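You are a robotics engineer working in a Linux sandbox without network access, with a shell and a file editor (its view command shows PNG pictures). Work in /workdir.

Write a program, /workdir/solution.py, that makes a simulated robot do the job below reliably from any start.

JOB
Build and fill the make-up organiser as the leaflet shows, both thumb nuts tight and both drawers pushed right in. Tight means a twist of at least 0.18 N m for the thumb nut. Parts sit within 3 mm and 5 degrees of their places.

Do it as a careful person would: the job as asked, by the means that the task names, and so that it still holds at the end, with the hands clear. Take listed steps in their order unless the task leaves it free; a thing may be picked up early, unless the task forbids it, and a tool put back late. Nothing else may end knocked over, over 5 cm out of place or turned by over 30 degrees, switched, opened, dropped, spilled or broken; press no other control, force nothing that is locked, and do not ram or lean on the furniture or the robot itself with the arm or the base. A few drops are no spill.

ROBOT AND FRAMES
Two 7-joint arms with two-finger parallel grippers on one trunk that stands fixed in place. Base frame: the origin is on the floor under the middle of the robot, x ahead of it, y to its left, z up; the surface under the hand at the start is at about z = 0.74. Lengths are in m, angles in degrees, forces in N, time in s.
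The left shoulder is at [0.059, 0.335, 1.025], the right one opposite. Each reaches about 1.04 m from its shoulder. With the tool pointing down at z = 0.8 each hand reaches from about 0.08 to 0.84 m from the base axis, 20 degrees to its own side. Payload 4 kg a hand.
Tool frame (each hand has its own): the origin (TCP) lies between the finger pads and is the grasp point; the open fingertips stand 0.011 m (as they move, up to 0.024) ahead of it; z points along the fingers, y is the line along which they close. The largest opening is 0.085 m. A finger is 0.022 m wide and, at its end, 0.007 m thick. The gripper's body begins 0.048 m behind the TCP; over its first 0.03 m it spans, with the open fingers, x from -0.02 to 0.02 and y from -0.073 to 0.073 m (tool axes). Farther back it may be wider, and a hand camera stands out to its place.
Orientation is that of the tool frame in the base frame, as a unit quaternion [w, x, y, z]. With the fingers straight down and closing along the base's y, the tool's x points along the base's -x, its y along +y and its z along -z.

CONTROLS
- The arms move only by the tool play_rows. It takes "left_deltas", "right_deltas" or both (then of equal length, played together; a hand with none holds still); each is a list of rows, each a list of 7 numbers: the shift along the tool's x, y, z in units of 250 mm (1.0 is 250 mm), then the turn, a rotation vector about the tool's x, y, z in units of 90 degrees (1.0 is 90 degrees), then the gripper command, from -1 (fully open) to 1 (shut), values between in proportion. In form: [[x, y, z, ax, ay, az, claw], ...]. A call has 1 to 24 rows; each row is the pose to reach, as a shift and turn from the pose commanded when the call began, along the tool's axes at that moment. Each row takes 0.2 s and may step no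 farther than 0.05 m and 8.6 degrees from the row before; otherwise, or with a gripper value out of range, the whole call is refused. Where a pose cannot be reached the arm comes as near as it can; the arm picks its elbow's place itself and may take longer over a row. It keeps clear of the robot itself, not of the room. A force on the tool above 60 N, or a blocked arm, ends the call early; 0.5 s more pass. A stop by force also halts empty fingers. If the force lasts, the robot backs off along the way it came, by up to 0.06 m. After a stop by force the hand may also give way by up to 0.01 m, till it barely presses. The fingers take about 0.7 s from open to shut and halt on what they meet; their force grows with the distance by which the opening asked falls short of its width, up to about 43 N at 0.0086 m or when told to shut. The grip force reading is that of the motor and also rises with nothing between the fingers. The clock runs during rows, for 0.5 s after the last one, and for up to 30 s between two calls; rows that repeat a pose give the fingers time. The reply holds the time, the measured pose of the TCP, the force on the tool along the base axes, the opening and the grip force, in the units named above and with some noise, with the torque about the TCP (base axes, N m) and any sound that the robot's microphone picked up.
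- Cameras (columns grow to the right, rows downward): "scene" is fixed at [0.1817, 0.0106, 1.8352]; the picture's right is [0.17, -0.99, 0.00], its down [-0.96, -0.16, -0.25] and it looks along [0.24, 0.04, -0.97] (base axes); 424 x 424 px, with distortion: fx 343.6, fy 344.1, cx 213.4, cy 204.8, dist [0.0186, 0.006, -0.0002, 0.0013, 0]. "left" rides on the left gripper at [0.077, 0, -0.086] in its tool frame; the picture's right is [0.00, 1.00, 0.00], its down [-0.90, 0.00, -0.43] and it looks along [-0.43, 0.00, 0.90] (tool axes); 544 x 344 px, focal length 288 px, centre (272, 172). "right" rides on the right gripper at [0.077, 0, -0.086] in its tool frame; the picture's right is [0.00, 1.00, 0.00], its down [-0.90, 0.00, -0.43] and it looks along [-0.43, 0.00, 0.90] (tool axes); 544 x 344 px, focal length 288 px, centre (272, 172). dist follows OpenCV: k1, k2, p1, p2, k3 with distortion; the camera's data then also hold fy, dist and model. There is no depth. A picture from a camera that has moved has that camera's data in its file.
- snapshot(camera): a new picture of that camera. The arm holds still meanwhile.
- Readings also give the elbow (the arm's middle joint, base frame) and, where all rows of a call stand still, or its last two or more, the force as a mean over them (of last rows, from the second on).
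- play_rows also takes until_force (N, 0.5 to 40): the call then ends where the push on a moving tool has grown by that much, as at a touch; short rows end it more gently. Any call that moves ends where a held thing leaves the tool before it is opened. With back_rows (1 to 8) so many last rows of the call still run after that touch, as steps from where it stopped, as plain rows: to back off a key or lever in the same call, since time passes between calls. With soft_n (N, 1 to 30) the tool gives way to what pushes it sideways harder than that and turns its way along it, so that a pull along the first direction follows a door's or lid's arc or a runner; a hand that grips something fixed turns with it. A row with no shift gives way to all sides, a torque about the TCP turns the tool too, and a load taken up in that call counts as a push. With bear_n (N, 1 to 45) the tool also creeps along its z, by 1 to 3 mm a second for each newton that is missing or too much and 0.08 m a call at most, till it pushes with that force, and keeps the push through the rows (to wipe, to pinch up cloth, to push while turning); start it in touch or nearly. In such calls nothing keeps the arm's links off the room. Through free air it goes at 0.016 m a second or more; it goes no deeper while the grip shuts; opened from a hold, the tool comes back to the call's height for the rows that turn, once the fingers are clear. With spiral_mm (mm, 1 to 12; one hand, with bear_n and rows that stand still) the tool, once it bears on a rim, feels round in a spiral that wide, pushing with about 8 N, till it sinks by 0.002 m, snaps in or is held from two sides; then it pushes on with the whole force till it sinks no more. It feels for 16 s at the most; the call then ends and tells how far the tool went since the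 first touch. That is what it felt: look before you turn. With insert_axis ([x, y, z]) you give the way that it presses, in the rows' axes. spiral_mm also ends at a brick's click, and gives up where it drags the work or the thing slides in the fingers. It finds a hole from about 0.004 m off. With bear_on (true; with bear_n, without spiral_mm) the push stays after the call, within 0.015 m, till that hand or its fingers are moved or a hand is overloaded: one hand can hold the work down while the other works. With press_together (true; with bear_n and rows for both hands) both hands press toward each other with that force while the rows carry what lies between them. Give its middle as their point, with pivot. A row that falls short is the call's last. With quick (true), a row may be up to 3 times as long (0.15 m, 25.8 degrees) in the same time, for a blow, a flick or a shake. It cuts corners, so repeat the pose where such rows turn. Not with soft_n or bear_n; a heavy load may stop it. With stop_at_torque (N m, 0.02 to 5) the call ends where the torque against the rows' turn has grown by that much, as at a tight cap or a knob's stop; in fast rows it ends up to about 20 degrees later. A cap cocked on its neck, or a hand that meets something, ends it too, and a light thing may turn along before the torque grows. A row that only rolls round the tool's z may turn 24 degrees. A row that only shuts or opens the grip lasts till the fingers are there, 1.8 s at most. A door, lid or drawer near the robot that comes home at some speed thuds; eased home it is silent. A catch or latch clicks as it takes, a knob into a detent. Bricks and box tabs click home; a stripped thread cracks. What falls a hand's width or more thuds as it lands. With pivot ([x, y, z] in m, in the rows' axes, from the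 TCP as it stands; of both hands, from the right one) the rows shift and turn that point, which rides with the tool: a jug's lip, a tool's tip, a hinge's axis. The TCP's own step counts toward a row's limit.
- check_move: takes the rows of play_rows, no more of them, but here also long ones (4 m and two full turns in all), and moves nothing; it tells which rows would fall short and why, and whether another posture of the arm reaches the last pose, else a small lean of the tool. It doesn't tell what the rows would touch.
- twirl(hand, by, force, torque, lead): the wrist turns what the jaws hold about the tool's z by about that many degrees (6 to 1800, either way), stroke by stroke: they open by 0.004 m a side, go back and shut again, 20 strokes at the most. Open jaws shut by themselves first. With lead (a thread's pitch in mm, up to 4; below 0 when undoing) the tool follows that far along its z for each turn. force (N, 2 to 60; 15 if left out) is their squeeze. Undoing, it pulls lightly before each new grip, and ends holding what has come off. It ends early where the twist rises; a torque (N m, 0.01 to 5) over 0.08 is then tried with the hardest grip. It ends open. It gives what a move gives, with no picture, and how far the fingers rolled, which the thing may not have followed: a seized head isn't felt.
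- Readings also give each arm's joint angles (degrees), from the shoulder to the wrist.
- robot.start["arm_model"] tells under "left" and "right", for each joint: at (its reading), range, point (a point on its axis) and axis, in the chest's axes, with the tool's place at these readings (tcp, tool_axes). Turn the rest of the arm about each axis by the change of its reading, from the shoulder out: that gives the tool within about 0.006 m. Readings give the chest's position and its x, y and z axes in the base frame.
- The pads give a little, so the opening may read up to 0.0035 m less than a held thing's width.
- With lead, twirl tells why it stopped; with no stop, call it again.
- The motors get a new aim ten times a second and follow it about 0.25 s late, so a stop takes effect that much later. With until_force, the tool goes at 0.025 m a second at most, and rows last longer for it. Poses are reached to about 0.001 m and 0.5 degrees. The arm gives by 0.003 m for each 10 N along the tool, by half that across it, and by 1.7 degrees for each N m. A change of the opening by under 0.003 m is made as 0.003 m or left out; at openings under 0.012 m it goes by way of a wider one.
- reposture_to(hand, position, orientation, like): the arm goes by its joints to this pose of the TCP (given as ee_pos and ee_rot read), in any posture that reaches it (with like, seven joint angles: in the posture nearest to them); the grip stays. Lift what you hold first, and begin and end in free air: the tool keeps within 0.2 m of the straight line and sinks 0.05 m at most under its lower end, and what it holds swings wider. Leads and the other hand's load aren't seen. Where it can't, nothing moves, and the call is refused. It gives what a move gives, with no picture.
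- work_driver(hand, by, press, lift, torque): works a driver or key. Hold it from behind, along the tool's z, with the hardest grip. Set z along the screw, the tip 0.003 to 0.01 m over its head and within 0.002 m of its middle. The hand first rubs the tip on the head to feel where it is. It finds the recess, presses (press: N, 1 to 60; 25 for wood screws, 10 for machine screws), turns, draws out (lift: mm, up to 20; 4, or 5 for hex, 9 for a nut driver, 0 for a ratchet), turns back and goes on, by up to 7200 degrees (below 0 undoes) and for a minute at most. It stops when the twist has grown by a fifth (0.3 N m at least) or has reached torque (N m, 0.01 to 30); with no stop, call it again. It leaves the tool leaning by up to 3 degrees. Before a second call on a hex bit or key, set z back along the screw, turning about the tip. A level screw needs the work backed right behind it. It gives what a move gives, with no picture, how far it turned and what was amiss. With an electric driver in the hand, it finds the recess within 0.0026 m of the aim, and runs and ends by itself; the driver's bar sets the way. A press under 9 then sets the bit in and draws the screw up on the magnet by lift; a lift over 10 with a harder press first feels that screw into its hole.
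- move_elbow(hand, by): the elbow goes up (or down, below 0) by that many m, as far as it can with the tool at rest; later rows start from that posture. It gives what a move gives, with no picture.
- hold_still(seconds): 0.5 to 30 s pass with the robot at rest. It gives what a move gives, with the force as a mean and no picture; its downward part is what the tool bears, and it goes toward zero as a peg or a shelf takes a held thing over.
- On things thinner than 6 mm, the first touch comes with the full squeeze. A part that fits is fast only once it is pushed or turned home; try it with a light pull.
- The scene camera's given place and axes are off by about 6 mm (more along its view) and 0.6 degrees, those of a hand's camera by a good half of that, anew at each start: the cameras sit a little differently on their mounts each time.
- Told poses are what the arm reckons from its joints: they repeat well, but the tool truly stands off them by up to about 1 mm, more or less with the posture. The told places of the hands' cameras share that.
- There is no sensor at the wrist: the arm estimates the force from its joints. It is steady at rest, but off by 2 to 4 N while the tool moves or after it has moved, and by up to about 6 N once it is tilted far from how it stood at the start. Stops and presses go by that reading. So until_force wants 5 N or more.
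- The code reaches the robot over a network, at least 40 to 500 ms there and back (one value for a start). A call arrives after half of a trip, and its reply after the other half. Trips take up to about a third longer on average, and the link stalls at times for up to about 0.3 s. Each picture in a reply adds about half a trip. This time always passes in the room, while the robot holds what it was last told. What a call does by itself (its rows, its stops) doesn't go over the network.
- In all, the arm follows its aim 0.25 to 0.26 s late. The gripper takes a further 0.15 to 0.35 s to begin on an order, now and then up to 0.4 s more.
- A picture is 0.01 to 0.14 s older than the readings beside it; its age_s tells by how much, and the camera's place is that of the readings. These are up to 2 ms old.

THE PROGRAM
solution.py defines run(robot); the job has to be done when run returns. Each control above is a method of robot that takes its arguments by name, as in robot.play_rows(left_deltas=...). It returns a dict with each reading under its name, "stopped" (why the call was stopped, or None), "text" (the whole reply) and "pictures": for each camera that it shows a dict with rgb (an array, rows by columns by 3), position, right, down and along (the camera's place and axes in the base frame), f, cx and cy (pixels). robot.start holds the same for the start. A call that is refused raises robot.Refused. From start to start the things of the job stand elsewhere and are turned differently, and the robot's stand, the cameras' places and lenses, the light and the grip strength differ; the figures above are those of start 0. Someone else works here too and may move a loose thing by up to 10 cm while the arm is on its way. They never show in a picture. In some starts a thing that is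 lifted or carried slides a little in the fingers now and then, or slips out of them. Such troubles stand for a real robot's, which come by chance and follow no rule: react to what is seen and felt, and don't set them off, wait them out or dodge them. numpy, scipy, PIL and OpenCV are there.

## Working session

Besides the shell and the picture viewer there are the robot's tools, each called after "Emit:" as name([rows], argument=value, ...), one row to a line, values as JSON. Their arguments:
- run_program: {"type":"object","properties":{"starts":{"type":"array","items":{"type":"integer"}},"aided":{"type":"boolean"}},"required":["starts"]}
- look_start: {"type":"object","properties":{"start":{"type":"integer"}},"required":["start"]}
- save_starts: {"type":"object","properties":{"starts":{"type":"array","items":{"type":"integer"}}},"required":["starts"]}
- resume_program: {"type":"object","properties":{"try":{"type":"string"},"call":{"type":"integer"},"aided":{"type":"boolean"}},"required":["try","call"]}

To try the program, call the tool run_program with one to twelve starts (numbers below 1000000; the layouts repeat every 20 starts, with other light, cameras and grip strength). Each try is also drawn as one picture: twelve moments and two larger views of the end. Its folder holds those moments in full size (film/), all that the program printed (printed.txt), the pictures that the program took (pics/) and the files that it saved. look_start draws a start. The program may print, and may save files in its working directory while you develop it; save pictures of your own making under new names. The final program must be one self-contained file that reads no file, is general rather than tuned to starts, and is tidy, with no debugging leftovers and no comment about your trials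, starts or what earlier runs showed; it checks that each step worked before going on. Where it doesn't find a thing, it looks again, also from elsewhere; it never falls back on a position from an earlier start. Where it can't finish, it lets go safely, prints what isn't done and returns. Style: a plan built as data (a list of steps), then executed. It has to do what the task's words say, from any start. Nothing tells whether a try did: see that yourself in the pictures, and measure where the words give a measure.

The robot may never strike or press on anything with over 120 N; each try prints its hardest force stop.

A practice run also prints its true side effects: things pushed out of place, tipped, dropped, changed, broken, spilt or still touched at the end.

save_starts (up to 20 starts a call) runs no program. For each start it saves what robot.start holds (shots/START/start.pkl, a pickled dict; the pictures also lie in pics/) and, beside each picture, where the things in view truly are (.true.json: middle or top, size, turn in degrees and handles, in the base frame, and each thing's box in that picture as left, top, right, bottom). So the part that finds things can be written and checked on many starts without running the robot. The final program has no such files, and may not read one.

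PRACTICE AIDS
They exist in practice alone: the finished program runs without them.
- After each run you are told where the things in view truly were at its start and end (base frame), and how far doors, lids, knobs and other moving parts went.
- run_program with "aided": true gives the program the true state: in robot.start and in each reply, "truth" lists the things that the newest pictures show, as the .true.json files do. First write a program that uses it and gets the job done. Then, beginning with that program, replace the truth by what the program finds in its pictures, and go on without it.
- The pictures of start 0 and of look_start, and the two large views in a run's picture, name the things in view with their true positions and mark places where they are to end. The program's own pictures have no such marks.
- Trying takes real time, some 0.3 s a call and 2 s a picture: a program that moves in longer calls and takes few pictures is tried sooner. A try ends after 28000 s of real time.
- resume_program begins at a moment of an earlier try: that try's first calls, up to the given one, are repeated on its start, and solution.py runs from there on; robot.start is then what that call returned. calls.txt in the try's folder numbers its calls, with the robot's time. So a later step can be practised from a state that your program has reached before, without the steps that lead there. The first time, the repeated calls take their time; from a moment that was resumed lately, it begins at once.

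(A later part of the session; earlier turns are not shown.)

```bash
cd /workdir && cat src/e_rig.py src/f_find.py
```

```text
# ---------------------------------------------------------------- moving the robot

SHORT = "it fell short"
LANDING = spread(0.35, 0.35, 0.35, 0.2, 0.2, 0.2)
AIM_DRIFT = spread(0.1, 0.1, 0.1, 0.03, 0.03, 0.03)


class Trouble(Exception):
    """A step didn't go as it should."""


class Rig:
    """The robot's newest readings, its arms and the calibration of the hand cameras."""

    def __init__(self, robot):
        self.robot = robot
        self.readings = robot.start
        self.mounts = {hand: CAMERA_MOUNT.copy() for hand in HANDS}
        self.arms = {hand: Arm(self, hand) for hand in HANDS}

    def call(self, control, **arguments):
        try:
            self.readings = getattr(self.robot, control)(**arguments)
        except self.robot.Refused as refusal:
            raise Trouble(f"{control} was refused: {refusal}")
        called(self, control, arguments)  #dbg
        return self.readings

    def tools(self):
        return {hand: arm.pose() for hand, arm in self.arms.items()}

    def gaps(self):
        return {hand: arm.gap() for hand, arm in self.arms.items()}

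    def look(self, *hands):
        """Pictures of these hands' cameras, once the arms are at rest."""
        self.call("hold_still", seconds=0.5)
        pictures = {hand: self.robot.snapshot(camera=hand)["pictures"][hand] for hand in hands}
        tools = self.tools()
        for hand, picture in pictures.items():
            axes = Rotation.from_matrix(np.array([picture["right"], picture["down"], picture["along"]]).T)
            tools[hand] = frame(picture["position"], axes.as_matrix()) @ inv(CAMERA_MOUNT)
            self.arms[hand].note_pictured(tools[hand])
        views = [View(pictures[hand], hand, tools, self.gaps(), self.mounts) for hand in hands]
        pictured(views)  #dbg
        return views


class Arm:
    """One arm. Poses are those of the TCP, in the frame in which its camera's places are told.

    Rows count from the pose last commanded, which the robot doesn't tell. `aim` is an estimate of it,
    and `doubt` its covariance; each landing in free air improves it.
    """

    def __init__(self, rig, hand):
        self.rig, self.hand = rig, hand
        self.offset = np.zeros(3)
        self.claw = -1.0
        self.aim_anew()

    def reading(self, name):
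        return self.rig.readings[f"{self.hand}_{name}"]

    def told(self):
        w, x, y, z = self.reading("ee_rot")
        return frame(self.reading("ee_pos"), Rotation.from_quat([x, y, z, w]).as_matrix())

    def pose(self):
        return shift(*self.offset) @ self.told()

    def aimed(self):
        return shift(*self.offset) @ self.aim

    def gap(self):
        return self.reading("finger_gap")

    def wound_up(self):
        """Whether the upper arm has rolled so far that the shoulder may run into its stop."""
        return abs(self.reading("joint angles")[2]) > 95

    def note_pictured(self, tool):
        self.offset = tool[:3, 3] - self.told()[:3, 3]

    def aim_anew(self):
        self.aim, self.doubt = self.told(), np.diag(spread(2, 2, 2, 0.5, 0.5, 0.5) ** 2)

    def aim_at(self, pose):
        back = inv(pose) @ self.aim
        carry = np.kron(np.eye(2), back[:3, :3])
        carry[:3, 3:] = np.cross(back[:3, 3], back[:3, :3].T).T
        self.aim, self.doubt = pose, carry @ self.doubt @ carry.T + np.diag(AIM_DRIFT ** 2)

    def note_landed(self):
        gain = self.doubt @ inv(self.doubt + np.diag(LANDING ** 2))
        self.aim = self.aim @ from_vector(gain @ to_vector(inv(self.aim) @ self.told()))
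        self.doubt = self.doubt - gain @ self.doubt

    def play(self, poses, free=True, **options):
        """Play poses as rows; `free` says that the last one is in free air. Gives why it was stopped, if it was."""
        while len(poses):
            rows, poses = shift(*-self.offset) @ np.array(poses[:20]), poses[20:]
            steps = [to_vector(inv(self.aim) @ pose) for pose in rows]
            deltas = [[float(value) for value in (*step[:3] / 0.25, *step[3:] / (np.pi / 2), self.claw)] for step in steps]
            stopped = self.rig.call("play_rows", **{self.hand + "_deltas": deltas}, **options)["stopped"]
            self.aim_at(rows[-1])
            distance, angle = apart(self.aim, self.told())
            if stopped or free and (distance > 0.004 or angle > 2):
                if not stopped: log("   short", self.hand, md(inv(self.aim) @ self.told()), self.reading("joint angles"))  #dbg
                self.aim_anew()
                return stopped or SHORT
        if free:
            self.note_landed()
        return None

    def follow(self, poses):
        """Play poses through free air. Tells whether the arm got to the last one."""
        stopped = self.play(poses)
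        if stopped not in (None, SHORT):
            raise Trouble(f"the {self.hand} arm was stopped: {stopped}")
        return stopped is None

    def go(self, target, pace=0.04):
        if not any(self.follow(between(self.aimed(), target, pace)) for _ in range(3)):
            raise Trouble(f"the {self.hand} arm didn't get where it should")

    def feel(self, target, force=5, pace=0.003):
        """Go straight to a pose, or till the push has grown by `force`. Tells whether something was met."""
        return self.play(between(self.aimed(), target, pace), free=False, until_force=force) is not None

    def bear(self, direction, force, **options):
        """Push along a direction (base axes) with this force; the tool stays where that takes it."""
        axis = [float(value) for value in direction @ self.aim[:3, :3]]
        self.play([self.aimed()] * 3, free=False, bear_n=force, insert_axis=axis, **options)
        self.aim_anew()

    def twirl(self, degrees, **options):
        """Turn what the jaws hold, stroke by stroke. Gives why it stopped, if it did."""
        stopped = self.rig.call("twirl", hand=self.hand, by=degrees, **options)["stopped"]
        self.claw = 1 - 2 * self.gap() / OPENING
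        self.aim_anew()
        return stopped

    def raise_elbow(self):
        self.rig.call("move_elbow", hand=self.hand, by=0.3)
        self.aim_anew()

    def swing(self, target, joints):
        """Go to a pose by the joints, ending in the posture nearest to `joints`."""
        told = shift(*-self.offset) @ target
        x, y, z, w = Rotation.from_matrix(told[:3, :3]).as_quat()
        stopped = self.rig.call("reposture_to", hand=self.hand, position=told[:3, 3].tolist(),
                                orientation=[float(w), float(x), float(y), float(z)], like=joints)["stopped"]
        self.aim_anew()
        if stopped:
            raise Trouble(f"the {self.hand} arm didn't get where it should: {stopped}")

    def jaws(self, gap):
        claw = float(np.clip(1 - 2 * gap / OPENING, -1, 1))
        if claw != self.claw:
            self.claw = claw
            self.play([self.aimed()], free=False)


# ---------------------------------------------------------------- finding parts on the table

# Ranges of hue (degrees), saturation and brightness, all against the table's grey.
COLOURS = {"pine": ((55, 75), (0.11, 0.40), (1.0, 9)), "oak": ((52, 72), (0.14, 0.42), (0.35, 1.7)),
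           "cherry": ((41, 57), (0.12, 0.38), (0.7, 9)), "pink": ((5, 43), (0.07, 0.32), (0.5, 9)),
           "green": ((140, 215), (0.04, 0.4), (0.3, 9)), "purple": ((262, 318), (0.06, 0.5), (0.2, 9)),
           "gold": ((60, 95), (0.15, 0.8), (0.3, 9)), "red": ((15, 37), (0.30, 2), (0.5, 9)),
           "orange": ((43, 60), (0.28, 0.8), (0.6, 9)), "white": ((-20, 380), (-1, 0.11), (1.3, 9)),
           "black": ((-20, 380), (-1, 0.2), (-1, 0.72))}
GOLD_END = 0.030
SHADOWY = 0.25


def within(values, limits, softness):
    return np.clip(np.minimum(values - limits[0], limits[1] - values) / softness + 0.5, 0, 1)


def silhouette(view, pose, shape, mask, near=0.02):
    """Clear the mask where a shape stands in the view."""
    for box in shape.boxes:
        local = apply(inv(view.camera()) @ pose, np.stack(np.meshgrid(*box), -1).reshape(-1, 3))
        ahead, behind = local[local[:, 2] > near], local[local[:, 2] <= near]
        cuts = [a + (b - a) * (a[2] - near) / (a[2] - b[2]) for a in ahead for b in behind]
        if len(ahead):
            corners = np.round(view.pixels(np.vstack([ahead] + cuts))).astype(np.int32)
            cv2.fillConvexPoly(mask, cv2.convexHull(corners), 0)


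class Evidence:
    """What a view tells about things that aren't known yet: colours and edges where nothing known stands."""

    def __init__(self, view, known):
        self.view = view
        self.open = np.ones(view.rgb.shape[:2], np.uint8)
        for hand in HANDS:
            silhouette(view, view.tools[hand], view.grippers[hand], self.open)
        for thing in known:
            silhouette(view, thing.placed(view.tools), thing.shape, self.open)
        self.open = cv2.erode(self.open, np.ones((5, 5)), borderValue=0)
        pixels = view.smooth[::4, ::4].reshape(-1, 3) + 1
        level = pixels.mean(1)
        greys = pixels[(np.abs(pixels / level[:, None] - 1).max(1) < 0.2) & (level > 50) & (level < 170)]
        red, green, blue = np.moveaxis(view.smooth / (np.median(greys, 0) if len(greys) else 95.0), 2, 0)
        across, up = red - green, (red + green - 2 * blue) / np.sqrt(3)
        self.hue = np.degrees(np.arctan2(up, across)) % 360
        self.saturation = np.hypot(across, up) / (red + green + blue + 0.1)
        self.brightness = np.maximum(np.maximum(red, green), blue)
        tone = np.sqrt(view.smooth + 15)
        along_x, along_y = (cv2.Sobel(tone, cv2.CV_32F, *order) / 8 for order in ((1, 0), (0, 1)))
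        self.tensor = cv2.GaussianBlur(np.dstack([(along_x ** 2).sum(2), (along_x * along_y).sum(2),
                                                  (along_y ** 2).sum(2)]), (0, 0), 1.0)

    def likeness(self, colour):
        hue, saturation, brightness = COLOURS[colour]
        around = 1
        if colour == "black":
            around = np.where(self.open, np.minimum(self.brightness, 1.2), 0.85).astype(np.float32)
            around = cv2.morphologyEx(around, cv2.MORPH_CLOSE, np.ones((25, 25))) + 0.01
        return (within(self.hue, hue, 6) * within(self.saturation, saturation, 0.04)
                * within(self.brightness / around, brightness, 0.2) * self.open).astype(np.float32)


def paints(thing, count, random):
    """Points on a thing, and the colour of each."""
    points = thing.shape.surface(0.004)
    if thing.kind == "wall" and thing.holder:
        points = points[points[:, 2] > np.where(points[:, 1] < -0.002, DECK_Z - 1, WALL_TOP - 1) * MM]
    if thing.kind == "leaflet":
        points = points[(points[:, 1] == 0) & (points[:, 2] < 0.12)]
    gold = (thing.kind == "lipstick") & (points[:, 2] < GOLD_END)
    gold |= (thing.kind == "drawer") & (points[:, 1] < -DRAWER[1] / 2 * MM - 0.004)
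    chance = np.where(gold, 0.25 / max(gold.sum(), 1), 0.75 / (~gold).sum())
    drawn = random.choice(len(points), count, p=chance / chance.sum())
    return points[drawn], np.where(gold[drawn], "gold", thing.colour)


class Template:
    """A thing and its riders at rest on the table: coloured points, edge points and a ring around them.

    Its places are rows of x, y, yaw, the height of its lowest point, and tilts about x and y (m and radians).
    """

    def __init__(self, thing, riders, rest, random):
        family = [(thing, rest)] + [(rider, rest @ rider.pose) for rider in riders]
        painted = [paints(member, 64 // len(family), random) if member.colour else (np.zeros((0, 3)), [])
                   for member, _ in family]
        self.points = np.vstack([apply(pose, points) for (_, pose), (points, _) in zip(family, painted)])
        self.colours = np.concatenate([colours for _, colours in painted])
        edges = np.vstack([np.c_[apply(pose, member.shape.points), member.shape.tangents @ pose[:3, :3].T]
                           for member, pose in family])
        edges = edges[random.choice(len(edges), 80)]
        self.edges, self.tangents = edges[:, :3], edges[:, 3:]
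        corners = np.vstack([apply(pose, member.shape.surface(0.02)) for member, pose in family])
        self.low, self.high = corners.min(0), corners.max(0)
        low, high = self.low - 0.012, self.high + 0.012
        self.reach = np.linalg.norm(high[:2] - low[:2]) / 2
        self.ring = np.array([(*(low + (high - low) * share)[:2], 0) for t in np.arange(6) / 6
                              for share in ((t, 0, 0), (1, t, 0), (1 - t, 1, 0), (0, 1 - t, 0))])

    def poses(self, places):
        poses = np.tile(np.eye(4), (len(places), 1, 1))
        poses[:, :3, :3] = Rotation.from_euler("zxy", places[:, (2, 4, 5)]).as_matrix()
        lowest = np.minimum(poses[:, 2, :3] * self.low, poses[:, 2, :3] * self.high).sum(1) - self.low[2]
        poses[:, :3, 3] = np.c_[places[:, :2], TABLE + np.abs(places[:, 3]) - lowest]
        return poses

    def rate(self, places, layers, edges):
        """How well the template fits at each place."""
        poses = self.poses(places)
        sums, weights = np.zeros((3, len(places))), np.zeros((3, len(places)))
        for evidence, likeness in layers:
            view, known = evidence.view, evidence.open.astype(np.float32)
            relative = (inv(view.camera()) @ poses)[:, :3].astype(np.float32)
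            origins = relative[:, :, 3]
            near = view.inside(view.pixels(origins), -view.focal * self.reach / np.maximum(origins[:, 2:], 0.05))
            if not near.any():
                continue
            relative = relative[near]

            def seen(points):
                local = relative @ np.c_[points, np.ones(len(points))].T.astype(np.float32)
                return view.pixels(local.transpose(0, 2, 1)).astype(np.float32)

            def read(image, pixels):
                return cv2.remap(image, pixels, None, cv2.INTER_LINEAR)

            inner, ring = seen(self.points), seen(self.ring)
            ring[self.shadowed(-np.einsum("nij,ni->nj", relative[:, :, :3], relative[:, :, 3]))] = -9
            for colour, image in likeness.items():
                sums[0, near] += read(image, inner[:, self.colours == colour]).sum(1) / len(self.points)
            sums[1, near] += np.max([read(image, ring) * (SHADOWY if colour == "black" else 1)
                                     for colour, image in likeness.items()], 0).mean(1)
            weights[0, near] += read(known, inner).mean(1)
            weights[1, near] += read(known, ring).mean(1)
            if edges:
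                at = seen(self.edges)
                dx, dy = np.moveaxis(unit(seen(self.edges + 0.001 * self.tangents) - at), 2, 0)
                xx, xy, yy = np.moveaxis(read(evidence.tensor, at), 2, 0)
                across = xx * dy * dy - 2 * xy * dx * dy + yy * dx * dx
                counted = read(known, at)
                sums[2, near] += (np.maximum(2 * across - xx - yy, 0) / (xx + yy + 0.03) * counted).mean(1)
                weights[2, near] += counted.mean(1)
        colour, spill, edge = sums / (weights + [[0.8], [0.05], [0.4]])
        return (colour - spill) * (0.2 + edge if edges else 1)

    def shadowed(self, eyes):
        """Which of the ring's points the thing itself may hide from each eye."""
        ray = eyes[:, None, :2] - self.ring[:, :2] + 1e-9
        first, second = ((side[:2] - self.ring[:, :2]) / ray for side in (self.low, self.high))
        enter, leave = np.minimum(first, second).max(2), np.maximum(first, second).min(2)
        return (leave > np.maximum(enter, 0)) & (enter < self.high[2] / eyes[:, 2:])

    def guesses(self, layers, count, tumbled, random):
        """Places at which some point of the template lies on a pixel of its colour."""
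        places = []
        for evidence, likeness in layers:
            camera = evidence.view.camera()
            for colour, image in likeness.items():
                blobs = (image > 0.4).astype(np.uint8)
                _, labels, sizes, _ = cv2.connectedComponentsWithStats(blobs)
                rows, columns = np.nonzero(blobs & (sizes[labels, 4] > 8))
                if not len(rows):
                    continue
                chance = sizes[labels[rows, columns], 4] ** -0.6
                drawn = random.choice(len(rows), count // len(layers) // len(likeness), p=chance / chance.sum())
                rays = np.c_[(np.c_[columns, rows][drawn] - evidence.view.centre) / evidence.view.focal, np.ones(len(drawn))]
                rays = rays @ camera[:3, :3].T
                drafts = random.normal(0, 1, (len(drawn), 6)) * (0, 0, 100, *np.multiply(tumbled, (0.03, 0.9, 0.9)))
                points = np.c_[random.choice(self.points[self.colours == colour], len(drawn)), np.ones(len(drawn))]
                points = np.einsum("nij,nj->ni", self.poses(drafts), points)
                hits = camera[:3, 3] + rays * (points[:, 2:3] - camera[2, 3]) / np.minimum(rays[:, 2:], -0.05)
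                places.append(np.c_[hits[:, :2] - points[:, :2], drafts[:, 2:]])
        return np.vstack(places + [np.zeros((0, 6))])

    def search(self, layers, allowed, tumbled, random):
        """The likeliest poses with their ratings, found by scattering ever less around the best so far."""
        places = self.guesses(layers, 40000, tumbled, random)
        places = random.permutation(places[allowed(places)])[:8000]
        if not len(places):
            return []
        scale = np.array([1, 1, 1 / self.reach, 1, 1.5 / self.reach, 1.5 / self.reach])
        stages = 24 if tumbled else 10
        for stage, scatter in enumerate(np.geomspace(0.25 * self.reach, 0.001, stages)):
            ratings, best = self.rate(places, layers, stage >= 0.2 * stages), []
            ratings[~allowed(places)] = -1
            while len(best) < (40 if stage < 0.4 * stages else 10) and ratings.max() > -1:
                best.append((ratings.max(), places[ratings.argmax()]))
                away = places - best[-1][1]
                away[:, 2] = wrap(away[:, 2], 2 * np.pi)
                ratings[np.linalg.norm(away / scale, axis=1) < 0.004 + 0.2 * self.reach] = -1
            places = np.array([place for _, place in best])
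            young = np.repeat(places, 50 if tumbled else 25, 0)
            young += random.normal(0, scatter, young.shape) * scale * (1, 1, 1, tumbled, tumbled, tumbled)
            places = np.vstack([places, places + (0, 0, np.pi, 0, 0, 0), young])
        return [(rating, self.poses(place[None])[0]) for rating, place in best]


def rests_of(kind):
    """The ways in which a thing may stand or lie on the table, its usual one first."""
    turns = {"wall": [("y", 90), ("y", -90)], "mirror": [("x", 90), ("x", -90)], "divider": [("x", 90)],
             "nut": [("x", 0), ("x", 180), ("x", 90)], "lipstick": [("x", 0), ("x", 90)], "cup": [("x", 0), ("x", 90), ("y", 90)],
             "drawer": [("x", 0), ("x", 180), ("x", -90), ("y", 90), ("y", -90)]}.get(kind, [("x", 0)])
    corners = [apply(turn(*each), SHAPES[kind].corners) for each in turns]
    rests = [shift(*-points.mean(0)[:2], -points[:, 2].min()) @ turn(*each) for each, points in zip(turns, corners)]
    return {"base": [at(0, 0, BASE_TOP)], "deck": [at(0, 0, 11)] + rests, "leaflet": [turn("x", -28)]}.get(kind, rests)


def vacant(points, things):
    """Which of these places on the table (x, y) aren't taken by one of the things."""
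    free = np.ones(len(points), bool)
    for thing in things:
        local = apply(inv(thing.placed()), np.c_[points, np.full(len(points), TABLE + 0.01)])
        free &= ~((local[:, :2] > thing.shape.low[:2] - 0.006) & (local[:, :2] < thing.shape.high[:2] + 0.006)
                  & (np.abs(local[:, 2:]) < 0.2)).all(1)
    return free


def locate(thing, riders, rests, views, known, allowed, tumbled=False, seed=0):
    """Put a thing where the views show it best. Gives how sure that is: colour rating and share of edges.

    A tumbled thing may lie tilted, and on top of others.
    """
    random = np.random.default_rng(seed)
    masks = [other for other in known if not tumbled or other.kind == "leaflet" or other.colour == thing.colour]
    evidences = [Evidence(view, masks) for view in views]
    colours = {"gold", *(member.colour for member in [thing] + riders)}
    likeness = [{colour: evidence.likeness(colour) for colour in colours} for evidence in evidences]
    standing = [other for other in known if other.holder is None and not tumbled]
    options = []
    for rest in rests:
        template = Template(thing, riders, rest, random)
        layers = [(evidence, {colour: images[colour] for colour in sorted(set(template.colours))})
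                  for evidence, images in zip(evidences, likeness)]
        found = template.search(layers, lambda places: allowed(places) & vacant(places[:, :2], standing), tumbled, random)
        options += [(rating * (1 if rest is rests[0] else 0.8), pose @ rest) for rating, pose in found]
    options.sort(key=lambda option: -option[0])
    results = [(0.0, 0.0, thing.pose)]
    for rating, pose in options[:6]:
        if rating > 0.5 * options[0][0] > 0:
            thing.holder, thing.pose = None, pose
            share = fit({thing: TUMBLED if tumbled else STANDING}, views, known + [thing] + riders, (4, 2.5, 1.5), riders=riders)[thing]
            results.append((rating, share, thing.pose))
    rating, share, thing.pose = max(results, key=lambda result: result[0] * min(result[1], 0.75) ** 3)
    return rating, share


def relocate(thing, riders, last, views, known, allowed):
    """Find a thing that was last known at a pose: there or straight below, else on the table, else on top of others.

    Tells whether it was found.
    """
    scene, rests = known + [thing] + riders, rests_of(thing.kind)
    height = apply(last, thing.shape.corners)[:, 2].min() - TABLE if thing.kind in PARTS else 0
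    starts = nearby(last) + [moved(last, -depth * UP) for depth in np.arange(0.003, height + 0.002, 0.003)]
    starts.sort(key=lambda start: -edge_share(thing, start, views, scene, 3))
    share = best_fit(thing, starts[:9], JOLTED if height > 0.003 else SLID, views, scene, riders=riders)
    outcomes = [(share * in_sight(thing, views, scene) - 0.1, thing.pose)]
    log("   below", round(share, 2), md(inv(last) @ thing.pose))  #dbg
    for seed, tumbled in enumerate([False] + [thing.kind in PARTS] * 4):
        if max(share for share, _ in outcomes) < 0.72:
            rating, share = locate(thing, riders, rests, views, known, allowed, tumbled, seed)
            outcomes.append((share * (rating > 0.17) - 0.08 * tumbled, thing.pose))
            log("   located", tumbled, round(rating, 2), round(share, 2), md(thing.pose))  #dbg
    share, thing.pose = max(outcomes, key=lambda outcome: outcome[0])
    return share > 0.55


def mouth_votes(tub, views, scene):
    """Above 0 where views show a bright rim at a tub's mouth or none at its bottom; below 0 where they show the opposite."""
    (width, depth, height), votes = TUBS[tub.kind], 0
    for view, (level, sign) in product(views, ((height, 1), (0, -1))):
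        pose, eye = tub.placed(view.tools), view.camera()[:3, 3]
        rim, inside = (apply(pose, MM * np.vstack([np.linspace(*side, 10) for side in level_loop(
            0, 0, width - 2 * inset, depth - 2 * inset, level, 7 - inset)])) for inset in (1.3, 5.5))
        facing = sign * unit(eye - rim.mean(0)) @ pose[:3, 2]
        shown = view.inside(view.project(rim)) & ~hidden(inside, eye, view.blockers(scene, tub))
        if facing > 0.3 and shown.mean() > 0.4:
            tones = [np.log(sample(view.smooth, view.project(points[shown])).sum(1) + 30) for points in (rim, inside)]
            log("   mouth", sign, round(facing, 2), round(np.linalg.norm(eye - rim.mean(0)), 2), round(sign * pose[2, 2], 1), np.percentile(tones[0] - tones[1], (25, 50, 75)))  #dbg
            votes += sign * facing ** 2 * np.clip(np.median(tones[0] - tones[1]) - 0.1, -0.2, 0.2)
    return votes


def upturn(tub):
    """The change of pose that swaps a tub's mouth and bottom."""
    return shift(z=tub.shape.high[2]) @ turn("y", 180)
```

```bash
cd /workdir && cat src/g_grips.py src/h_plan.py
```

```text
# ---------------------------------------------------------------- ways to hold the parts

def box_gaps(boxes, poses, others):
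    """The least gap between `boxes` at each of the poses and the boxes `others`; below 0 where they overlap."""
    own = poses[:, :3, :3].transpose(0, 2, 1)
    fixed = np.broadcast_to(np.eye(3), own.shape)
    axes = np.concatenate([fixed, own, np.cross(own[:, :, None], fixed[:, None]).reshape(-1, 9, 3)], 1)
    lengths = np.linalg.norm(axes, axis=2, keepdims=True)
    axes = np.where(lengths > 1e-3, axes / (lengths + 1e-9), axes[:, :1]).transpose(0, 2, 1).astype(np.float32)
    turned = own.astype(np.float32) @ axes
    middles = boxes.mean(2) @ turned + poses[:, None, :3, 3] @ axes
    halves = np.ptp(boxes, axis=2) / 2 @ np.abs(turned)
    gaps = np.abs(middles[:, :, None] - (others.mean(2) @ axes)[:, None])
    gaps -= halves[:, :, None] + (np.ptp(others, axis=2) / 2 @ np.abs(axes))[:, None]
    return gaps.max(3).min((1, 2))


def separation(shape, poses, other, pose, enough=0.04):
    """How far a shape at each of the poses stays from another; exact only up to `enough`."""
    poses = inv(pose) @ poses
    gaps = np.linalg.norm(np.maximum(np.abs(poses[:, :3, :3] @ shape.middle + poses[:, :3, 3] - other.middle)
                                     - (other.high - other.middle), 0), axis=1) - shape.radius
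    for boxes, others in ((shape.bounds, other.bounds), (shape.boxes, other.bounds), (shape.boxes, other.boxes)):
        near = gaps < enough
        if near.any():
            gaps[near] = box_gaps(boxes, poses[near], others)
    return gaps


class Grip(NamedTuple):
    """The tool's pose in a part's frame, the width held and the opening around it (mm), and how poor a hold it is."""
    pose: np.ndarray
    width: int
    opening: int
    cost: float


class Pinch(NamedTuple):
    """A family of grips: the fingers lean from `ahead` about the closing direction, and their tips pass a spot by a depth."""
    closing: np.ndarray
    width: int
    opening: int
    cost: float
    leans: Sequence
    spots: list
    ahead: np.ndarray = -UP


@lru_cache(None)
def grips_of(kind):
    found = []
    for closing, width, opening, cost, leans, spots, ahead in pinches(kind):
        for lean in leans:
            along = Rotation.from_rotvec(np.radians(lean) * closing).apply(unit(ahead - ahead @ closing * closing))
            for side in (1, -1):
                axes = np.c_[np.cross(side * closing, along), side * closing, along]
                poses = np.array([frame(np.array(spot) * MM + along * (depth * MM - fingertip(width * MM)), axes)
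                                  for spot, depth in spots])
                fitting = np.flatnonzero(separation(gripper_shape(opening), poses, SHAPES[kind], np.eye(4)) > 0.0012)
                found += [Grip(poses[index], width, opening, cost + 0.25 * index + blindness(SHAPES[kind], poses[index], width))
                          for index in fitting[:2]]
    return found


def blindness(shape, tool, width):
    """A cost for a grip in which the hand's own camera sees little of the part."""
    camera = tool @ CAMERA_MOUNT
    across, down, depth = apply(inv(camera), shape.points).T
    shown = (np.abs(across) < 0.9 * depth) & (np.abs(down) < 0.57 * depth)
    shown &= ~hidden(shape.points, camera[:3, 3], [(shape, np.eye(4), -0.0002), (gripper_shape(width, False), tool, 0.0008)])
    levers = np.linalg.norm(shape.points - tool[:3, 3], axis=1)
    return 2 * np.exp(-levers[shown].sum() / levers.sum() / 0.06)


@lru_cache(None)
def pushes_of(kind):
    """Poses in which the shut fingers touch a drawer's knob from the front."""
    found = []
    for roll, pitch, spin in product((-40, -20, -10, 0, 10, 20, 40), (-16, -13, *range(-10, 61, 10)), (90, -90)):
        axes = rot("y", roll) @ rot("x", pitch) @ rot("z", spin) @ rot("y", 180)
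        tip = np.array([0, -DRAWER[1] / 2 - KNOB_LENGTH, KNOB_Z]) * MM
        start = frame(tip + axes[:, 2] * (7 * MM * np.cos(np.radians(1.5 * pitch)) - fingertip(0)), axes)
        poses = moved([start] * 150, np.outer(np.arange(150), (0, -0.2 * MM, 0)))
        touching = np.flatnonzero(separation(gripper_shape(0), poses, SHAPES[kind], np.eye(4)) < 0)
        found.append(Grip(poses[touching[-1]], 0, 0, abs(roll) / 40 + abs(pitch) / 20))
    return found


def edge_pinches(closing, normal, width, spots):
    """Pinches across a sheet that lies flat, or with one of the two edges raised."""
    return [Pinch(closing * np.cos(roll) + normal * np.sin(roll), round(width * np.cos(roll) + SHEET * abs(np.sin(roll))),
                  min(width + 15, 85), 3 + 5 * abs(roll), (0, 180), [(spot, 1 + width / 2 * abs(np.sin(roll)))], -normal)
            for roll in np.radians(range(-30, 31, 3)) for spot in spots]


def pinches(kind):
    """The pinches that suit a part; the dear ones are for a part that has tumbled."""
    x, y, z = np.eye(3)
    upper, around = range(-60, 61, 10), range(-180, 180, 30)
    if kind == "wall":
        return [Pinch(x, 5, 20, 0, upper, [((0, 28, 58), 14), ((0, 28, 63), 11)]),
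                *(Pinch(x, 5, 20, 0.3, upper, [((0, along, 58), 14)]) for along in (48, 8)),
                Pinch(x, 5, 20, 1, upper, [((0, -36, 28), 12)]),
                *(Pinch(x, 5, 20, 2.5, around, [((0, *spot), 5)]) for spot in ((-48, 20), (50, 16), (0, 12))),
                *edge_pinches(z, x, 52, [(0, -33, 18.8)]), *edge_pinches(z, x, 75, [(0, 7, 37.5), (0, 53, 37.5)]),
                *edge_pinches(y, x, 64, [(0, 30, 54)])]
    if kind in ("mirror", "divider"):
        middle = [(0, 160), (-25, 152), (25, 152)] if kind == "mirror" else [(0, 58)]
        rim = list(product((-108, -22, 22, 108), (12,))) + [(-130, 58), (130, 58)] + [(-43, 123), (43, 123)] * (kind == "mirror")
        return [*(Pinch(y, 5, 20, 0, upper, [((along, 0, height), 15)]) for along, height in middle),
                *(Pinch(y, 5, 20, abs(along) / 100, upper, [((along, 0, 58), 14)]) for along in (-100, -86, -72, 72, 86, 100)),
                *(Pinch(y, 5, 20, 3, around, [((along, 0, height), 5)]) for along, height in rim),
                *edge_pinches(z, y, 75, [(along, 0, 37.5) for along in (-20, 20, -72, 72, -105, 105)])]
    if kind == "deck":
        return [*(Pinch(y, 57, 68, 0, range(-50, 51, 10), [((end, 0, 2.5), 9), ((end, 0, 2.5), 5)]) for end in (-160, 160)),
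                *edge_pinches(y, z, 57, [(along, 0, 2.5) for along in (0, -100, 100, -155, 155)])]
    if kind == "nut":
        return [*(Pinch(rot("z", yaw) @ x, 26, 42, 0, (0, 180), [((0, 0, 6.5), 3.5)]) for yaw in range(0, 180, 15)),
                *(Pinch(rot("z", yaw) @ x, 26, 42, 2, (-20, 20, -160, 160), [((0, 0, 8), 2.5)]) for yaw in range(0, 180, 30)),
                Pinch(z, 13, 28, 2, around, [((0, 0, 6.5), 5)], x)]
    if kind == "drawer":
        knob = [((0, out, KNOB_Z), depth) for out, depth in ((-38, 8), (-40, 8), (-42, 8), (-44, 7), (-46, 6), (-49, 5))]
        return [*(Pinch(rot("y", roll) @ x, 15, 32, abs(roll) / 60, range(-75, 76, 15), knob) for roll in range(-45, 46, 15)),
                Pinch(y, 3, 18, 1.5, upper, [((0, 27.7, 27), 10)]),
                *(Pinch(x, 3, 16, 1.5, upper, [((side, -12.5, 28), 10), ((side, -9, 28), 10), ((side, 0, 27), 10)])
                  for side in (-38.2, 38.2)),
                Pinch(x, 15, 32, 2, (150, 180, 210), knob), Pinch(x, 79, 85, 4, around, [((0, 10, 19), 0)]),
                *(Pinch(y, 58, 72, 3, around, [((along, 0, 19), 2)]) for along in (-25, 25)),
                *(Pinch(z, 38, 52, 3, around, [((*spot, 19), 8)], y) for spot in ((-30, 8), (30, 8), (0, 20)))]
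    if kind == "cup":
        return [*(Pinch(y, 36, 50, abs(along) / 60, upper, [((along, 0, 88), 10), ((along, 0, 91), 7)]) for along in (-18, 0, 18)),
                *(Pinch(x, 3, 16, 1, upper, [((side, 0, 88), 10), ((side, 0, 92), 7)]) for side in (-37.7, 37.7)),
                Pinch(x, 78, 85, 1.5, upper, [((0, 0, 88), 10), ((0, 0, 91), 7)]),
                *(Pinch(y, 36, 50, 3, around, [((along, 0, height), 8)]) for along in (-24, 24) for height in (15, 45)),
                *(Pinch(x, 78, 85, 4, around, [((0, 0, height), 2)]) for height in (15, 45, 75))]
    return [*(Pinch(closing, 18, 32, 0, upper, [((0, 0, 74), 10), ((0, 0, 75), 7)]) for closing in (x, y)),
            *(Pinch(closing, 18, 32, 1, (-90, -72, -60, 60, 72, 90), [((0, 0, height), 1.5)])
              for closing in (x, y) for height in (70, 25)),
            *(Pinch(closing, 18, 32, 2, (-150, -120, 120, 150, 180), [((0, 0, 12), 4)]) for closing in (x, y))]


def symmetries(kind):
    """The turns that leave a part as it was."""
    count = {"divider": 2, "deck": 2, "cup": 2, "lipstick": 4, "nut": 24}.get(kind, 1)
    return [turn("z", 360 * index / count) for index in range(count)]


# ---------------------------------------------------------------- planning moves

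ROOMY = 0.025
BACK = 0.05
LIFT = np.array([0 * UP, 0.03 * UP])
TRUNK = Shape([[(-300, 150), (-450, 450), (0, 1150)]])
TABLE_TOP = Shape([[(0, 1500), (-1500, 1500), (-700, 0)]])


class Berth(NamedTuple):
    """A pose for a part, and the shifts that lead from there out into free air."""
    pose: np.ndarray
    way: np.ndarray

    def shifts(self):
        return np.vstack([self.way[:1]] + [np.linspace(a, b, 3)[1:] for a, b in zip(self.way, self.way[1:])])


class Meeting(NamedTuple):
    """A pose in the air at which the other hand takes a part over, and its grip."""
    pose: np.ndarray
    grip: Grip


@lru_cache(None)
def limb_shape(length):
    return Shape([[span(0, 100), span(0, 100), (-length / MM - 30, 50)]])


def other_hand(hand):
    return HANDS[1 - HANDS.index(hand)]


def cheapest(costs, count):
    """The indices of the least finite costs."""
    order = np.argsort(costs, axis=None, kind="stable")[:count]
    return [np.unravel_index(index, costs.shape) for index in order if np.isfinite(costs.flat[index])]


class Planner:
    """Tells which poses and ways are free, from the things known and the arms' build."""

    def __init__(self, start, things):
        self.things = things
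        self.arms = {hand: Kinematics(start, hand) for hand in HANDS}
        self.ignored, self.failed_grips = [], []
        self.area = None

    def obstacles(self, moving=None):
        return [(thing.shape, thing.placed()) for thing in self.things
                if thing.holder not in HANDS and thing is not moving and thing not in self.ignored]

    def clearance(self, shape, poses, obstacles):
        gaps = np.full(len(poses), 0.04)
        for other, pose in obstacles + [(TABLE_TOP, shift(z=TABLE)), (TRUNK, np.eye(4))]:
            gaps = np.minimum(gaps, separation(shape, poses, other, pose))
        return gaps

    def room(self, hand, tools):
        """The least room of the joints (degrees) at each of the poses, whatever the stack's shape."""
        arm = self.arms[hand]
        return arm.room(arm.solve(tools.reshape(-1, 4, 4))).reshape(tools.shape[:-2])

    def limbs(self, hand, tools):
        """The forearm's and the upper arm's shapes and poses."""
        arm = self.arms[hand]
        elbows, wrists = arm.bones(arm.solve(tools))
        limbs = []
        for start, end, length in ((elbows, wrists, arm.fore), (arm.shoulder, elbows, arm.upper)):
            along = unit(end - start)
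            across = unit(np.cross(along, (0.01, 0.02, 1)))
            poses = np.tile(np.eye(4), (len(tools), 1, 1))
            poses[:, :3, :3], poses[:, :3, 3] = np.stack([across, np.cross(along, across), along], 2), end
            limbs.append((limb_shape(length), poses))
        return limbs

    def hand_clearance(self, hand, tools, opening, obstacles):
        """How far the gripper and the forearm stay from everything at each of these poses."""
        gaps = self.clearance(gripper_shape(opening), tools, obstacles)
        forearm, poses = self.limbs(hand, tools)[0]
        for other, pose in obstacles:
            gaps = np.minimum(gaps, separation(forearm, poses, other, pose))
        return gaps

    def arm_clearance(self, hand, tools, load, other):
        """How far an arm and its load stay from the other arm, which is given as (tool pose, load)."""
        def bodies(name, poses, held):
            return (self.limbs(name, poses) + [(gripper_shape(60), poses)]
                    + ([(held.shape, poses @ held.pose)] if held else []))
        theirs = bodies(other_hand(hand), other[0][None], other[1])
        return np.min([separation(shape, poses, their, pose[0], 0.1)
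                       for shape, poses in bodies(hand, tools, load) for their, pose in theirs], 0)

    def is_blocked(self, thing, berth):
        """Whether another loose part lies in a thing's way to its berth."""
        poses = np.array([moved(berth.pose, step) for step in berth.shifts()])
        return any(separation(thing.shape, poses, other.shape, other.pose).min() < 0 for other in self.things
                   if other.holder is None and other.kind in PARTS and other not in [thing] + self.ignored)

    def rate(self, hand, thing, grips, berth):
        """The cost of each grip on a part that comes to a berth or leaves it; inf where it can't be done."""
        tools = berth.pose @ np.array([grip.pose for grip in grips])
        carried = np.stack([moved(tools, step) for step in berth.shifts()], 1)
        emptied = np.stack([carried[:, 0] @ shift(z=-back) for back in (0, BACK / 2, BACK)], 1)
        room = self.room(hand, np.concatenate([carried, emptied], 1)).min(1)
        gaps, obstacles = np.where((room > 0) & (tools[:, 2, 2] < -0.25), 0.04, -1), self.obstacles(thing)
        for stack, sizes in ((emptied, [grip.opening for grip in grips]), (carried, [grip.width for grip in grips])):
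            for size in set(sizes):
                some = (gaps > 0.0012) & (np.array(sizes) == size)
                if some.any():
                    least = self.hand_clearance(hand, stack[some].reshape(-1, 4, 4), size, obstacles)
                    gaps[some] = np.minimum(gaps[some], least.reshape(some.sum(), -1).min(1))
        costs = (np.array([grip.cost for grip in grips]) / 2 + 3 * (1 + tools[:, 2, 2]) - 1.5 * self.arms[hand].sign * tools[:, 1, 3]
                 + 1.5 * np.exp(-np.maximum(room, 0) / 10) + np.exp(-np.maximum(gaps, 0) / 0.004))
        for failed in [berth.pose @ grip.pose for other, grip in self.failed_grips if other is thing]:
            costs += np.linalg.norm((tools - failed)[:, :3] @ (0.04, 0, -0.06, 1), axis=1) < 0.018
        return np.where(gaps > 0.0012, costs, np.inf)

    def rate_takings(self, hand, thing, grips):
        """The costs of picking a part up; they are higher where other things hide a small part from the hand's camera."""
        pose = thing.placed()
        cameras = pose @ np.array([grip.pose for grip in grips]) @ shift(z=-BACK) @ CAMERA_MOUNT
        blind = hidden(cameras[:, :3, 3], apply(pose, thing.shape.middle), [(*pair, 0.005) for pair in self.obstacles(thing)])
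        return self.rate(hand, thing, grips, Berth(pose, LIFT)) + 1.5 * blind * (thing.kind in STANDERS)

    def rate_seatings(self, hand, thing, grips, berth):
        """Costs by symmetry of the part (rows) and grip (columns). A nut is turned, so the tool must stand upright on it."""
        turned = [grip._replace(pose=symmetry @ grip.pose) for symmetry in symmetries(thing.kind) for grip in grips]
        costs = self.rate(hand, thing, turned, berth).reshape(-1, len(grips))
        askew = [thing.kind == "nut" and grip.pose[2, 2] > -0.985 for grip in grips]
        return np.where(np.logical_or(askew, self.is_blocked(thing, berth)), np.inf, costs)

    def route(self, hand, start, spin, goal, opening, load=None, other=None, moving=None, effort=0):
        """Rows that lead from one tool pose to another through free air, or None.

        The hand leaves and arrives along straight lines; between those its joints move evenly.
        Where that finds no roomy way, up to `effort` ways that bulge out at random are tried.
        """
        arm, obstacles = self.arms[hand], self.obstacles(moving)

        def clearance(tools):
            gaps = self.hand_clearance(hand, tools, opening, obstacles)
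            if load:
                gaps = np.minimum(gaps, self.clearance(load.shape, tools @ load.pose, obstacles))
            if other:
                gaps = np.minimum(gaps, self.arm_clearance(hand, tools, load, other) * 0.5)
            return gaps

        def lowness(pose):
            """A cost for crossing the table so low that a thing that was moved meanwhile could be in the way."""
            lowest = apply(pose @ load.pose, load.shape.corners)[:, 2].min() if load else np.inf
            crossing = np.linalg.norm((goal - start)[:2, 3]) > 0.1
            return 0.2 * (crossing and min(lowest, pose[2, 3] - 0.025) < TABLE + 0.105)

        def exits(pose):
            inward = unit((arm.shoulder - pose[:3, 3]) * (1, 1, 0))
            least = min(clearance(pose[None])[0] - 0.0005, 0.008)
            found = [(lowness(pose), np.zeros((0, 4, 4)), pose)] if least >= 0.008 else []
            back, slant = -pose[:3, 2], unit(UP + inward)
            for first, second in ((UP, UP), (back, UP), (UP, slant), (unit(2 * UP + inward),) * 2, (back, slant),
                                  (unit(UP + 2 * inward), slant), (back, back)):
                line = moved([pose] * 11, np.cumsum([0.02 * first] * 3 + [0.03 * second] * 8, 0))
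                gaps, room = clearance(line), arm.room(arm.solve(line) * (1, 1, 1, 1, 1, 0))
                good = np.cumprod((gaps >= least) & (room > -3))
                found += [(0.03 * index + 0.001 * len(found) + lowness(line[index]), line[:index + 1], line[index])
                          for index in (1, 2, 4, 6, 8, 10) if good[index] and gaps[index] > 0.012]
            return found

        pairs = sorted(product(exits(start), exits(goal)), key=lambda pair: pair[0][0] + pair[1][0])
        random, best = np.random.default_rng(0), (0.008, None)
        courses = [(pair, np.zeros(6)) for pair in pairs[:6] + pairs[6::max(len(pairs) // 30, 1)] + pairs[-3:]]
        courses += [(pairs[random.integers(len(pairs))], random.normal(0, (10, 8, 8, 15, 10, 30)) * index / effort * 2)
                    for index in range(effort if pairs else 0)]
        for ((_, out, first), (_, back, last)), bulge in courses:
            ends = arm.solve(np.array([first, last]))
            ends[0, 5] = spin + wrap(ends[0, 5] - spin)

            def joints(shares):
                return ends[0] + np.outer(shares, ends[1] - ends[0]) + np.outer(np.sin(np.pi * shares), bulge)

            if bulge.any() and best[0] > 0.016:
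                break
            if arm.room(joints(np.linspace(0, 1, 9))).min() < min(arm.room(ends).min() - 1, 5):
                continue
            fine = arm.forward(joints(np.linspace(0, 1, 40)))
            steps = np.maximum(np.linalg.norm(np.diff(fine[:, :3, 3], axis=0), axis=1) / 0.04,
                               Rotation.from_matrix((inv(fine[:-1]) @ fine[1:])[:, :3, :3]).magnitude() / np.radians(7.2))
            travel = np.r_[0, np.cumsum(steps)]
            shares = np.interp(np.linspace(0, travel[-1], 2 * int(travel[-1]) + 3), travel, np.linspace(0, 1, 40))
            middle = arm.forward(joints(shares))
            gaps = clearance(middle)
            away = np.linalg.norm(middle[:, None, :3, 3] - middle[[0, -1], :3, 3], axis=2)
            least = (gaps + np.maximum(ROOMY + 0.002 - gaps[[0, -1]] - 0.3 * away, 0).max(1)).min()
            if least > best[0] and gaps.min() > 0.006:
                best = (least, np.concatenate([out, middle[2::2], back[-2::-1], [goal]]))
            if best[0] >= ROOMY:
                break
        return best[1]

    def can_carry(self, hand, thing, grip, start, goal):
        """Whether a part can be carried from one pose to another in this grip."""
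        start, goal = start @ grip.pose, goal @ grip.pose
        spin = self.arms[hand].solve(start[None])[0, 5]
        return self.route(hand, start, spin, goal, grip.width, Thing(thing.kind, inv(grip.pose)), moving=thing) is not None

    def twist(self, hand, starts, goals):
        """A cost for how far the wrist has to spin between tool poses."""
        spins = [self.arms[hand].solve(poses.reshape(-1, 4, 4))[:, 5].reshape(poses.shape[:-2]) for poses in (starts, goals)]
        return np.abs(spins[1] - spins[0]) / 250

    def seating(self, hand, thing, grip, start, berth):
        """The berth, turned so that a part held in this grip can be brought there from `start`, or None."""
        goals = berth.pose @ np.array(symmetries(thing.kind))
        costs = self.rate_seatings(hand, thing, [grip], berth)[:, 0] + self.twist(hand, start @ grip.pose, goals @ grip.pose)
        for index, in cheapest(costs, 3):
            if self.can_carry(hand, thing, grip, start, moved(goals[index], berth.way[-1])):
                return Berth(goals[index], berth.way)
        return None

    def good_grips(self, hand, thing, berth, count):
        grips = grips_of(thing.kind)
        return [grips[index] for index, in cheapest(self.rate_seatings(hand, thing, grips, berth).min(0), count)]

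    def spot(self, hand, thing, grip, start, takers, shunned=None):
        """A free berth on the table for a held part, from which one of the takers (hand, grip) can fetch it."""
        grid = np.array(list(product(np.arange(0.2, 0.8, 0.025), np.arange(-0.6, 0.6, 0.025))))
        grid = grid[[cv2.pointPolygonTest(self.area, (x, y), True) > thing.shape.radius / 2 for x, y in grid]]
        if shunned is not None:
            grid = grid[np.linalg.norm(grid[:, None] - shunned[:, :2], axis=2).min(1) > 0.16]
        poses = np.array([flat(x, y, TABLE, yaw) for x, y in grid for yaw in range(0, 360, 30)]).reshape(-1, 4, 4)
        gaps = np.min([separation(thing.shape, poses, *pair) for pair in self.obstacles(thing)], 0)
        poses, gaps = poses[gaps > 0.012], np.minimum(gaps[gaps > 0.012], 0.04)
        if not len(poses) or not takers:
            return None
        rooms = np.array([self.room(name, poses @ other.pose) for name, other in takers])
        rooms = np.minimum(np.minimum(rooms, self.room(hand, poses @ grip.pose)), 25)
        costs = -rooms / 25 - gaps / 0.03 + np.linalg.norm(poses[:, :3, 3] - start[:3, 3], axis=1)
        costs = np.where(rooms > 3, costs + 0.05 * np.arange(len(takers))[:, None], np.inf)
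        for index, in cheapest(costs.min(0), 60):
            berth, (name, other) = Berth(poses[index], LIFT), takers[costs[:, index].argmin()]
            if (np.isfinite(self.rate(hand, thing, [grip], berth) + self.rate(name, thing, [other], berth))[0]
                    and self.can_carry(hand, thing, grip, start, moved(berth.pose, LIFT[-1]))):
                return berth
        return None

    def meeting(self, hand, thing, grip, start, offered):
        """A meeting at which the other hand takes a held part over in one of the offered grips, or None."""
        taker, obstacles = other_hand(hand), self.obstacles(thing)
        turns = np.concatenate([euler("zx", *np.array(list(product(range(0, 360, 15), (0, 90, -90)))).T),
                                Rotation.random(200, random_state=0).as_matrix()])
        poses = np.array([frame(place, rotation) for rotation in turns
                          for place in product((0.38, 0.48), (-0.1, 0, 0.1), (1.0, 1.08))]) @ shift(*-thing.shape.middle)
        poses = poses[np.min([self.room(hand, poses @ grip.pose @ shift(z=-back)) for back in (0, BACK)], 0) > 5]
        backs = np.array([shift(z=-back) for back in (0, BACK / 2, BACK)])
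        apart_by = np.array([min(separation(gripper_shape(other.opening), other.pose @ backs, gripper_shape(grip.opening),
                                            grip.pose @ back).min() for back in backs) for other in offered])
        shut_by = np.array([separation(gripper_shape(other.width), other.pose[None], gripper_shape(grip.width), grip.pose)[0]
                            for other in offered])
        costs = np.where((apart_by > 0.008) & (shut_by > 0.0015), 0.02 * np.arange(len(offered)) - 50 * np.minimum(apart_by, 0.04), np.inf)
        for index, in cheapest(costs, 6) if len(poses) else []:
            given, taken = poses @ grip.pose, poses @ offered[index].pose
            rooms = np.minimum(self.room(hand, given), self.room(taker, taken[:, None] @ backs).min(1))
            costs = np.where(rooms > 5, given[:, 2, 2] + taken[:, 2, 2] - np.minimum(rooms, 25) / 25, np.inf)
            for which, in cheapest(costs, 60):
                limbs = [self.limbs(name, tools[which][None]) for name, tools in ((hand, given), (taker, taken))]
                if (min(separation(*first, second[0], second[1][0], 0.1)[0] for first, second in product(*limbs)) > 0.06
                        and self.hand_clearance(taker, taken[which] @ backs, offered[index].opening, obstacles).min() > 0.03
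                        and self.clearance(thing.shape, poses[which][None], obstacles)[0] > 0.03
                        and self.can_carry(hand, thing, grip, start, poses[which])):
                    return Meeting(poses[which], offered[index])
        return None

    def detour(self, hand, thing, grip, start, offers):
        """Where a held part goes so as to change its grip for one of the offers (hand: grips), or None."""
        if thing.kind in STANDERS:
            berth = self.spot(hand, thing, grip, start, [(name, other) for name in HANDS for other in offers[name][:12]])
            if berth:
                return berth
        return self.meeting(hand, thing, grip, start, offers[other_hand(hand)]) if offers[other_hand(hand)] else None

    def offers(self, thing, berth):
        return {hand: self.good_grips(hand, thing, berth, 80) for hand in HANDS}

    def fetching(self, things, berth):
        """Which hand is to pick up which of the things, and in which grip, for it to get to the berth; or None."""
        grips, goals = grips_of(things[0].kind), berth.pose @ np.array(symmetries(things[0].kind))
        held = np.array([grip.pose for grip in grips])
        takes = np.array([[self.rate_takings(hand, thing, grips) for hand in HANDS] for thing in things])
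        puts = np.array([self.rate_seatings(hand, things[0], grips, berth) for hand in HANDS])
        twists = np.array([[self.twist(hand, thing.placed() @ held, goals[:, None] @ held) for hand in HANDS] for thing in things])
        for which, side, index in cheapest((takes[:, :, None] + puts + twists).min(2), 12):
            thing, hand = things[which], HANDS[side]
            if self.seating(hand, thing, grips[index], moved(thing.placed(), LIFT[-1]), berth):
                return hand, thing, grips[index]
        offers = self.offers(things[0], berth)
        for side in HANDS:
            if things[0].kind not in STANDERS and not offers[other_hand(side)]:
                takes[:, HANDS.index(side)] = np.inf
        candidates = cheapest(takes, 200)
        for which, side, index in candidates[:4] + candidates[4::5] if any(offers.values()) else []:
            thing, hand = things[which], HANDS[side]
            if self.detour(hand, thing, grips[index], moved(thing.placed(), LIFT[-1]), offers):
                return hand, thing, grips[index]
        return None

    def viewpoints(self, hand, target, distances, tilts, others=()):
        """Free tool poses from which the camera has the target a little above its picture's middle."""
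        distance, tilt, azimuth, roll = np.array(list(product(distances, tilts, range(0, 360, 30), range(0, 360, 45)))).T
        cameras = np.tile(np.eye(4), (len(roll), 1, 1))
        cameras[:, :3, :3] = euler("ZYZ", azimuth, 180 - tilt, roll)
        cameras[:, :3, 3] = target - distance[:, None] * cameras[:, :3, 2]
        tools = cameras @ turn("x", -8) @ inv(CAMERA_MOUNT)
        tools = tools[(self.room(hand, tools) > 10) & (tools[:, 2, 2] < -0.1)]
        if len(tools):
            tools = tools[self.hand_clearance(hand, tools, 85, self.obstacles()) > 0.03]
        for other in others:
            if len(tools):
                tools = tools[self.arm_clearance(hand, tools, None, other) > 0.06]
        return tools
```

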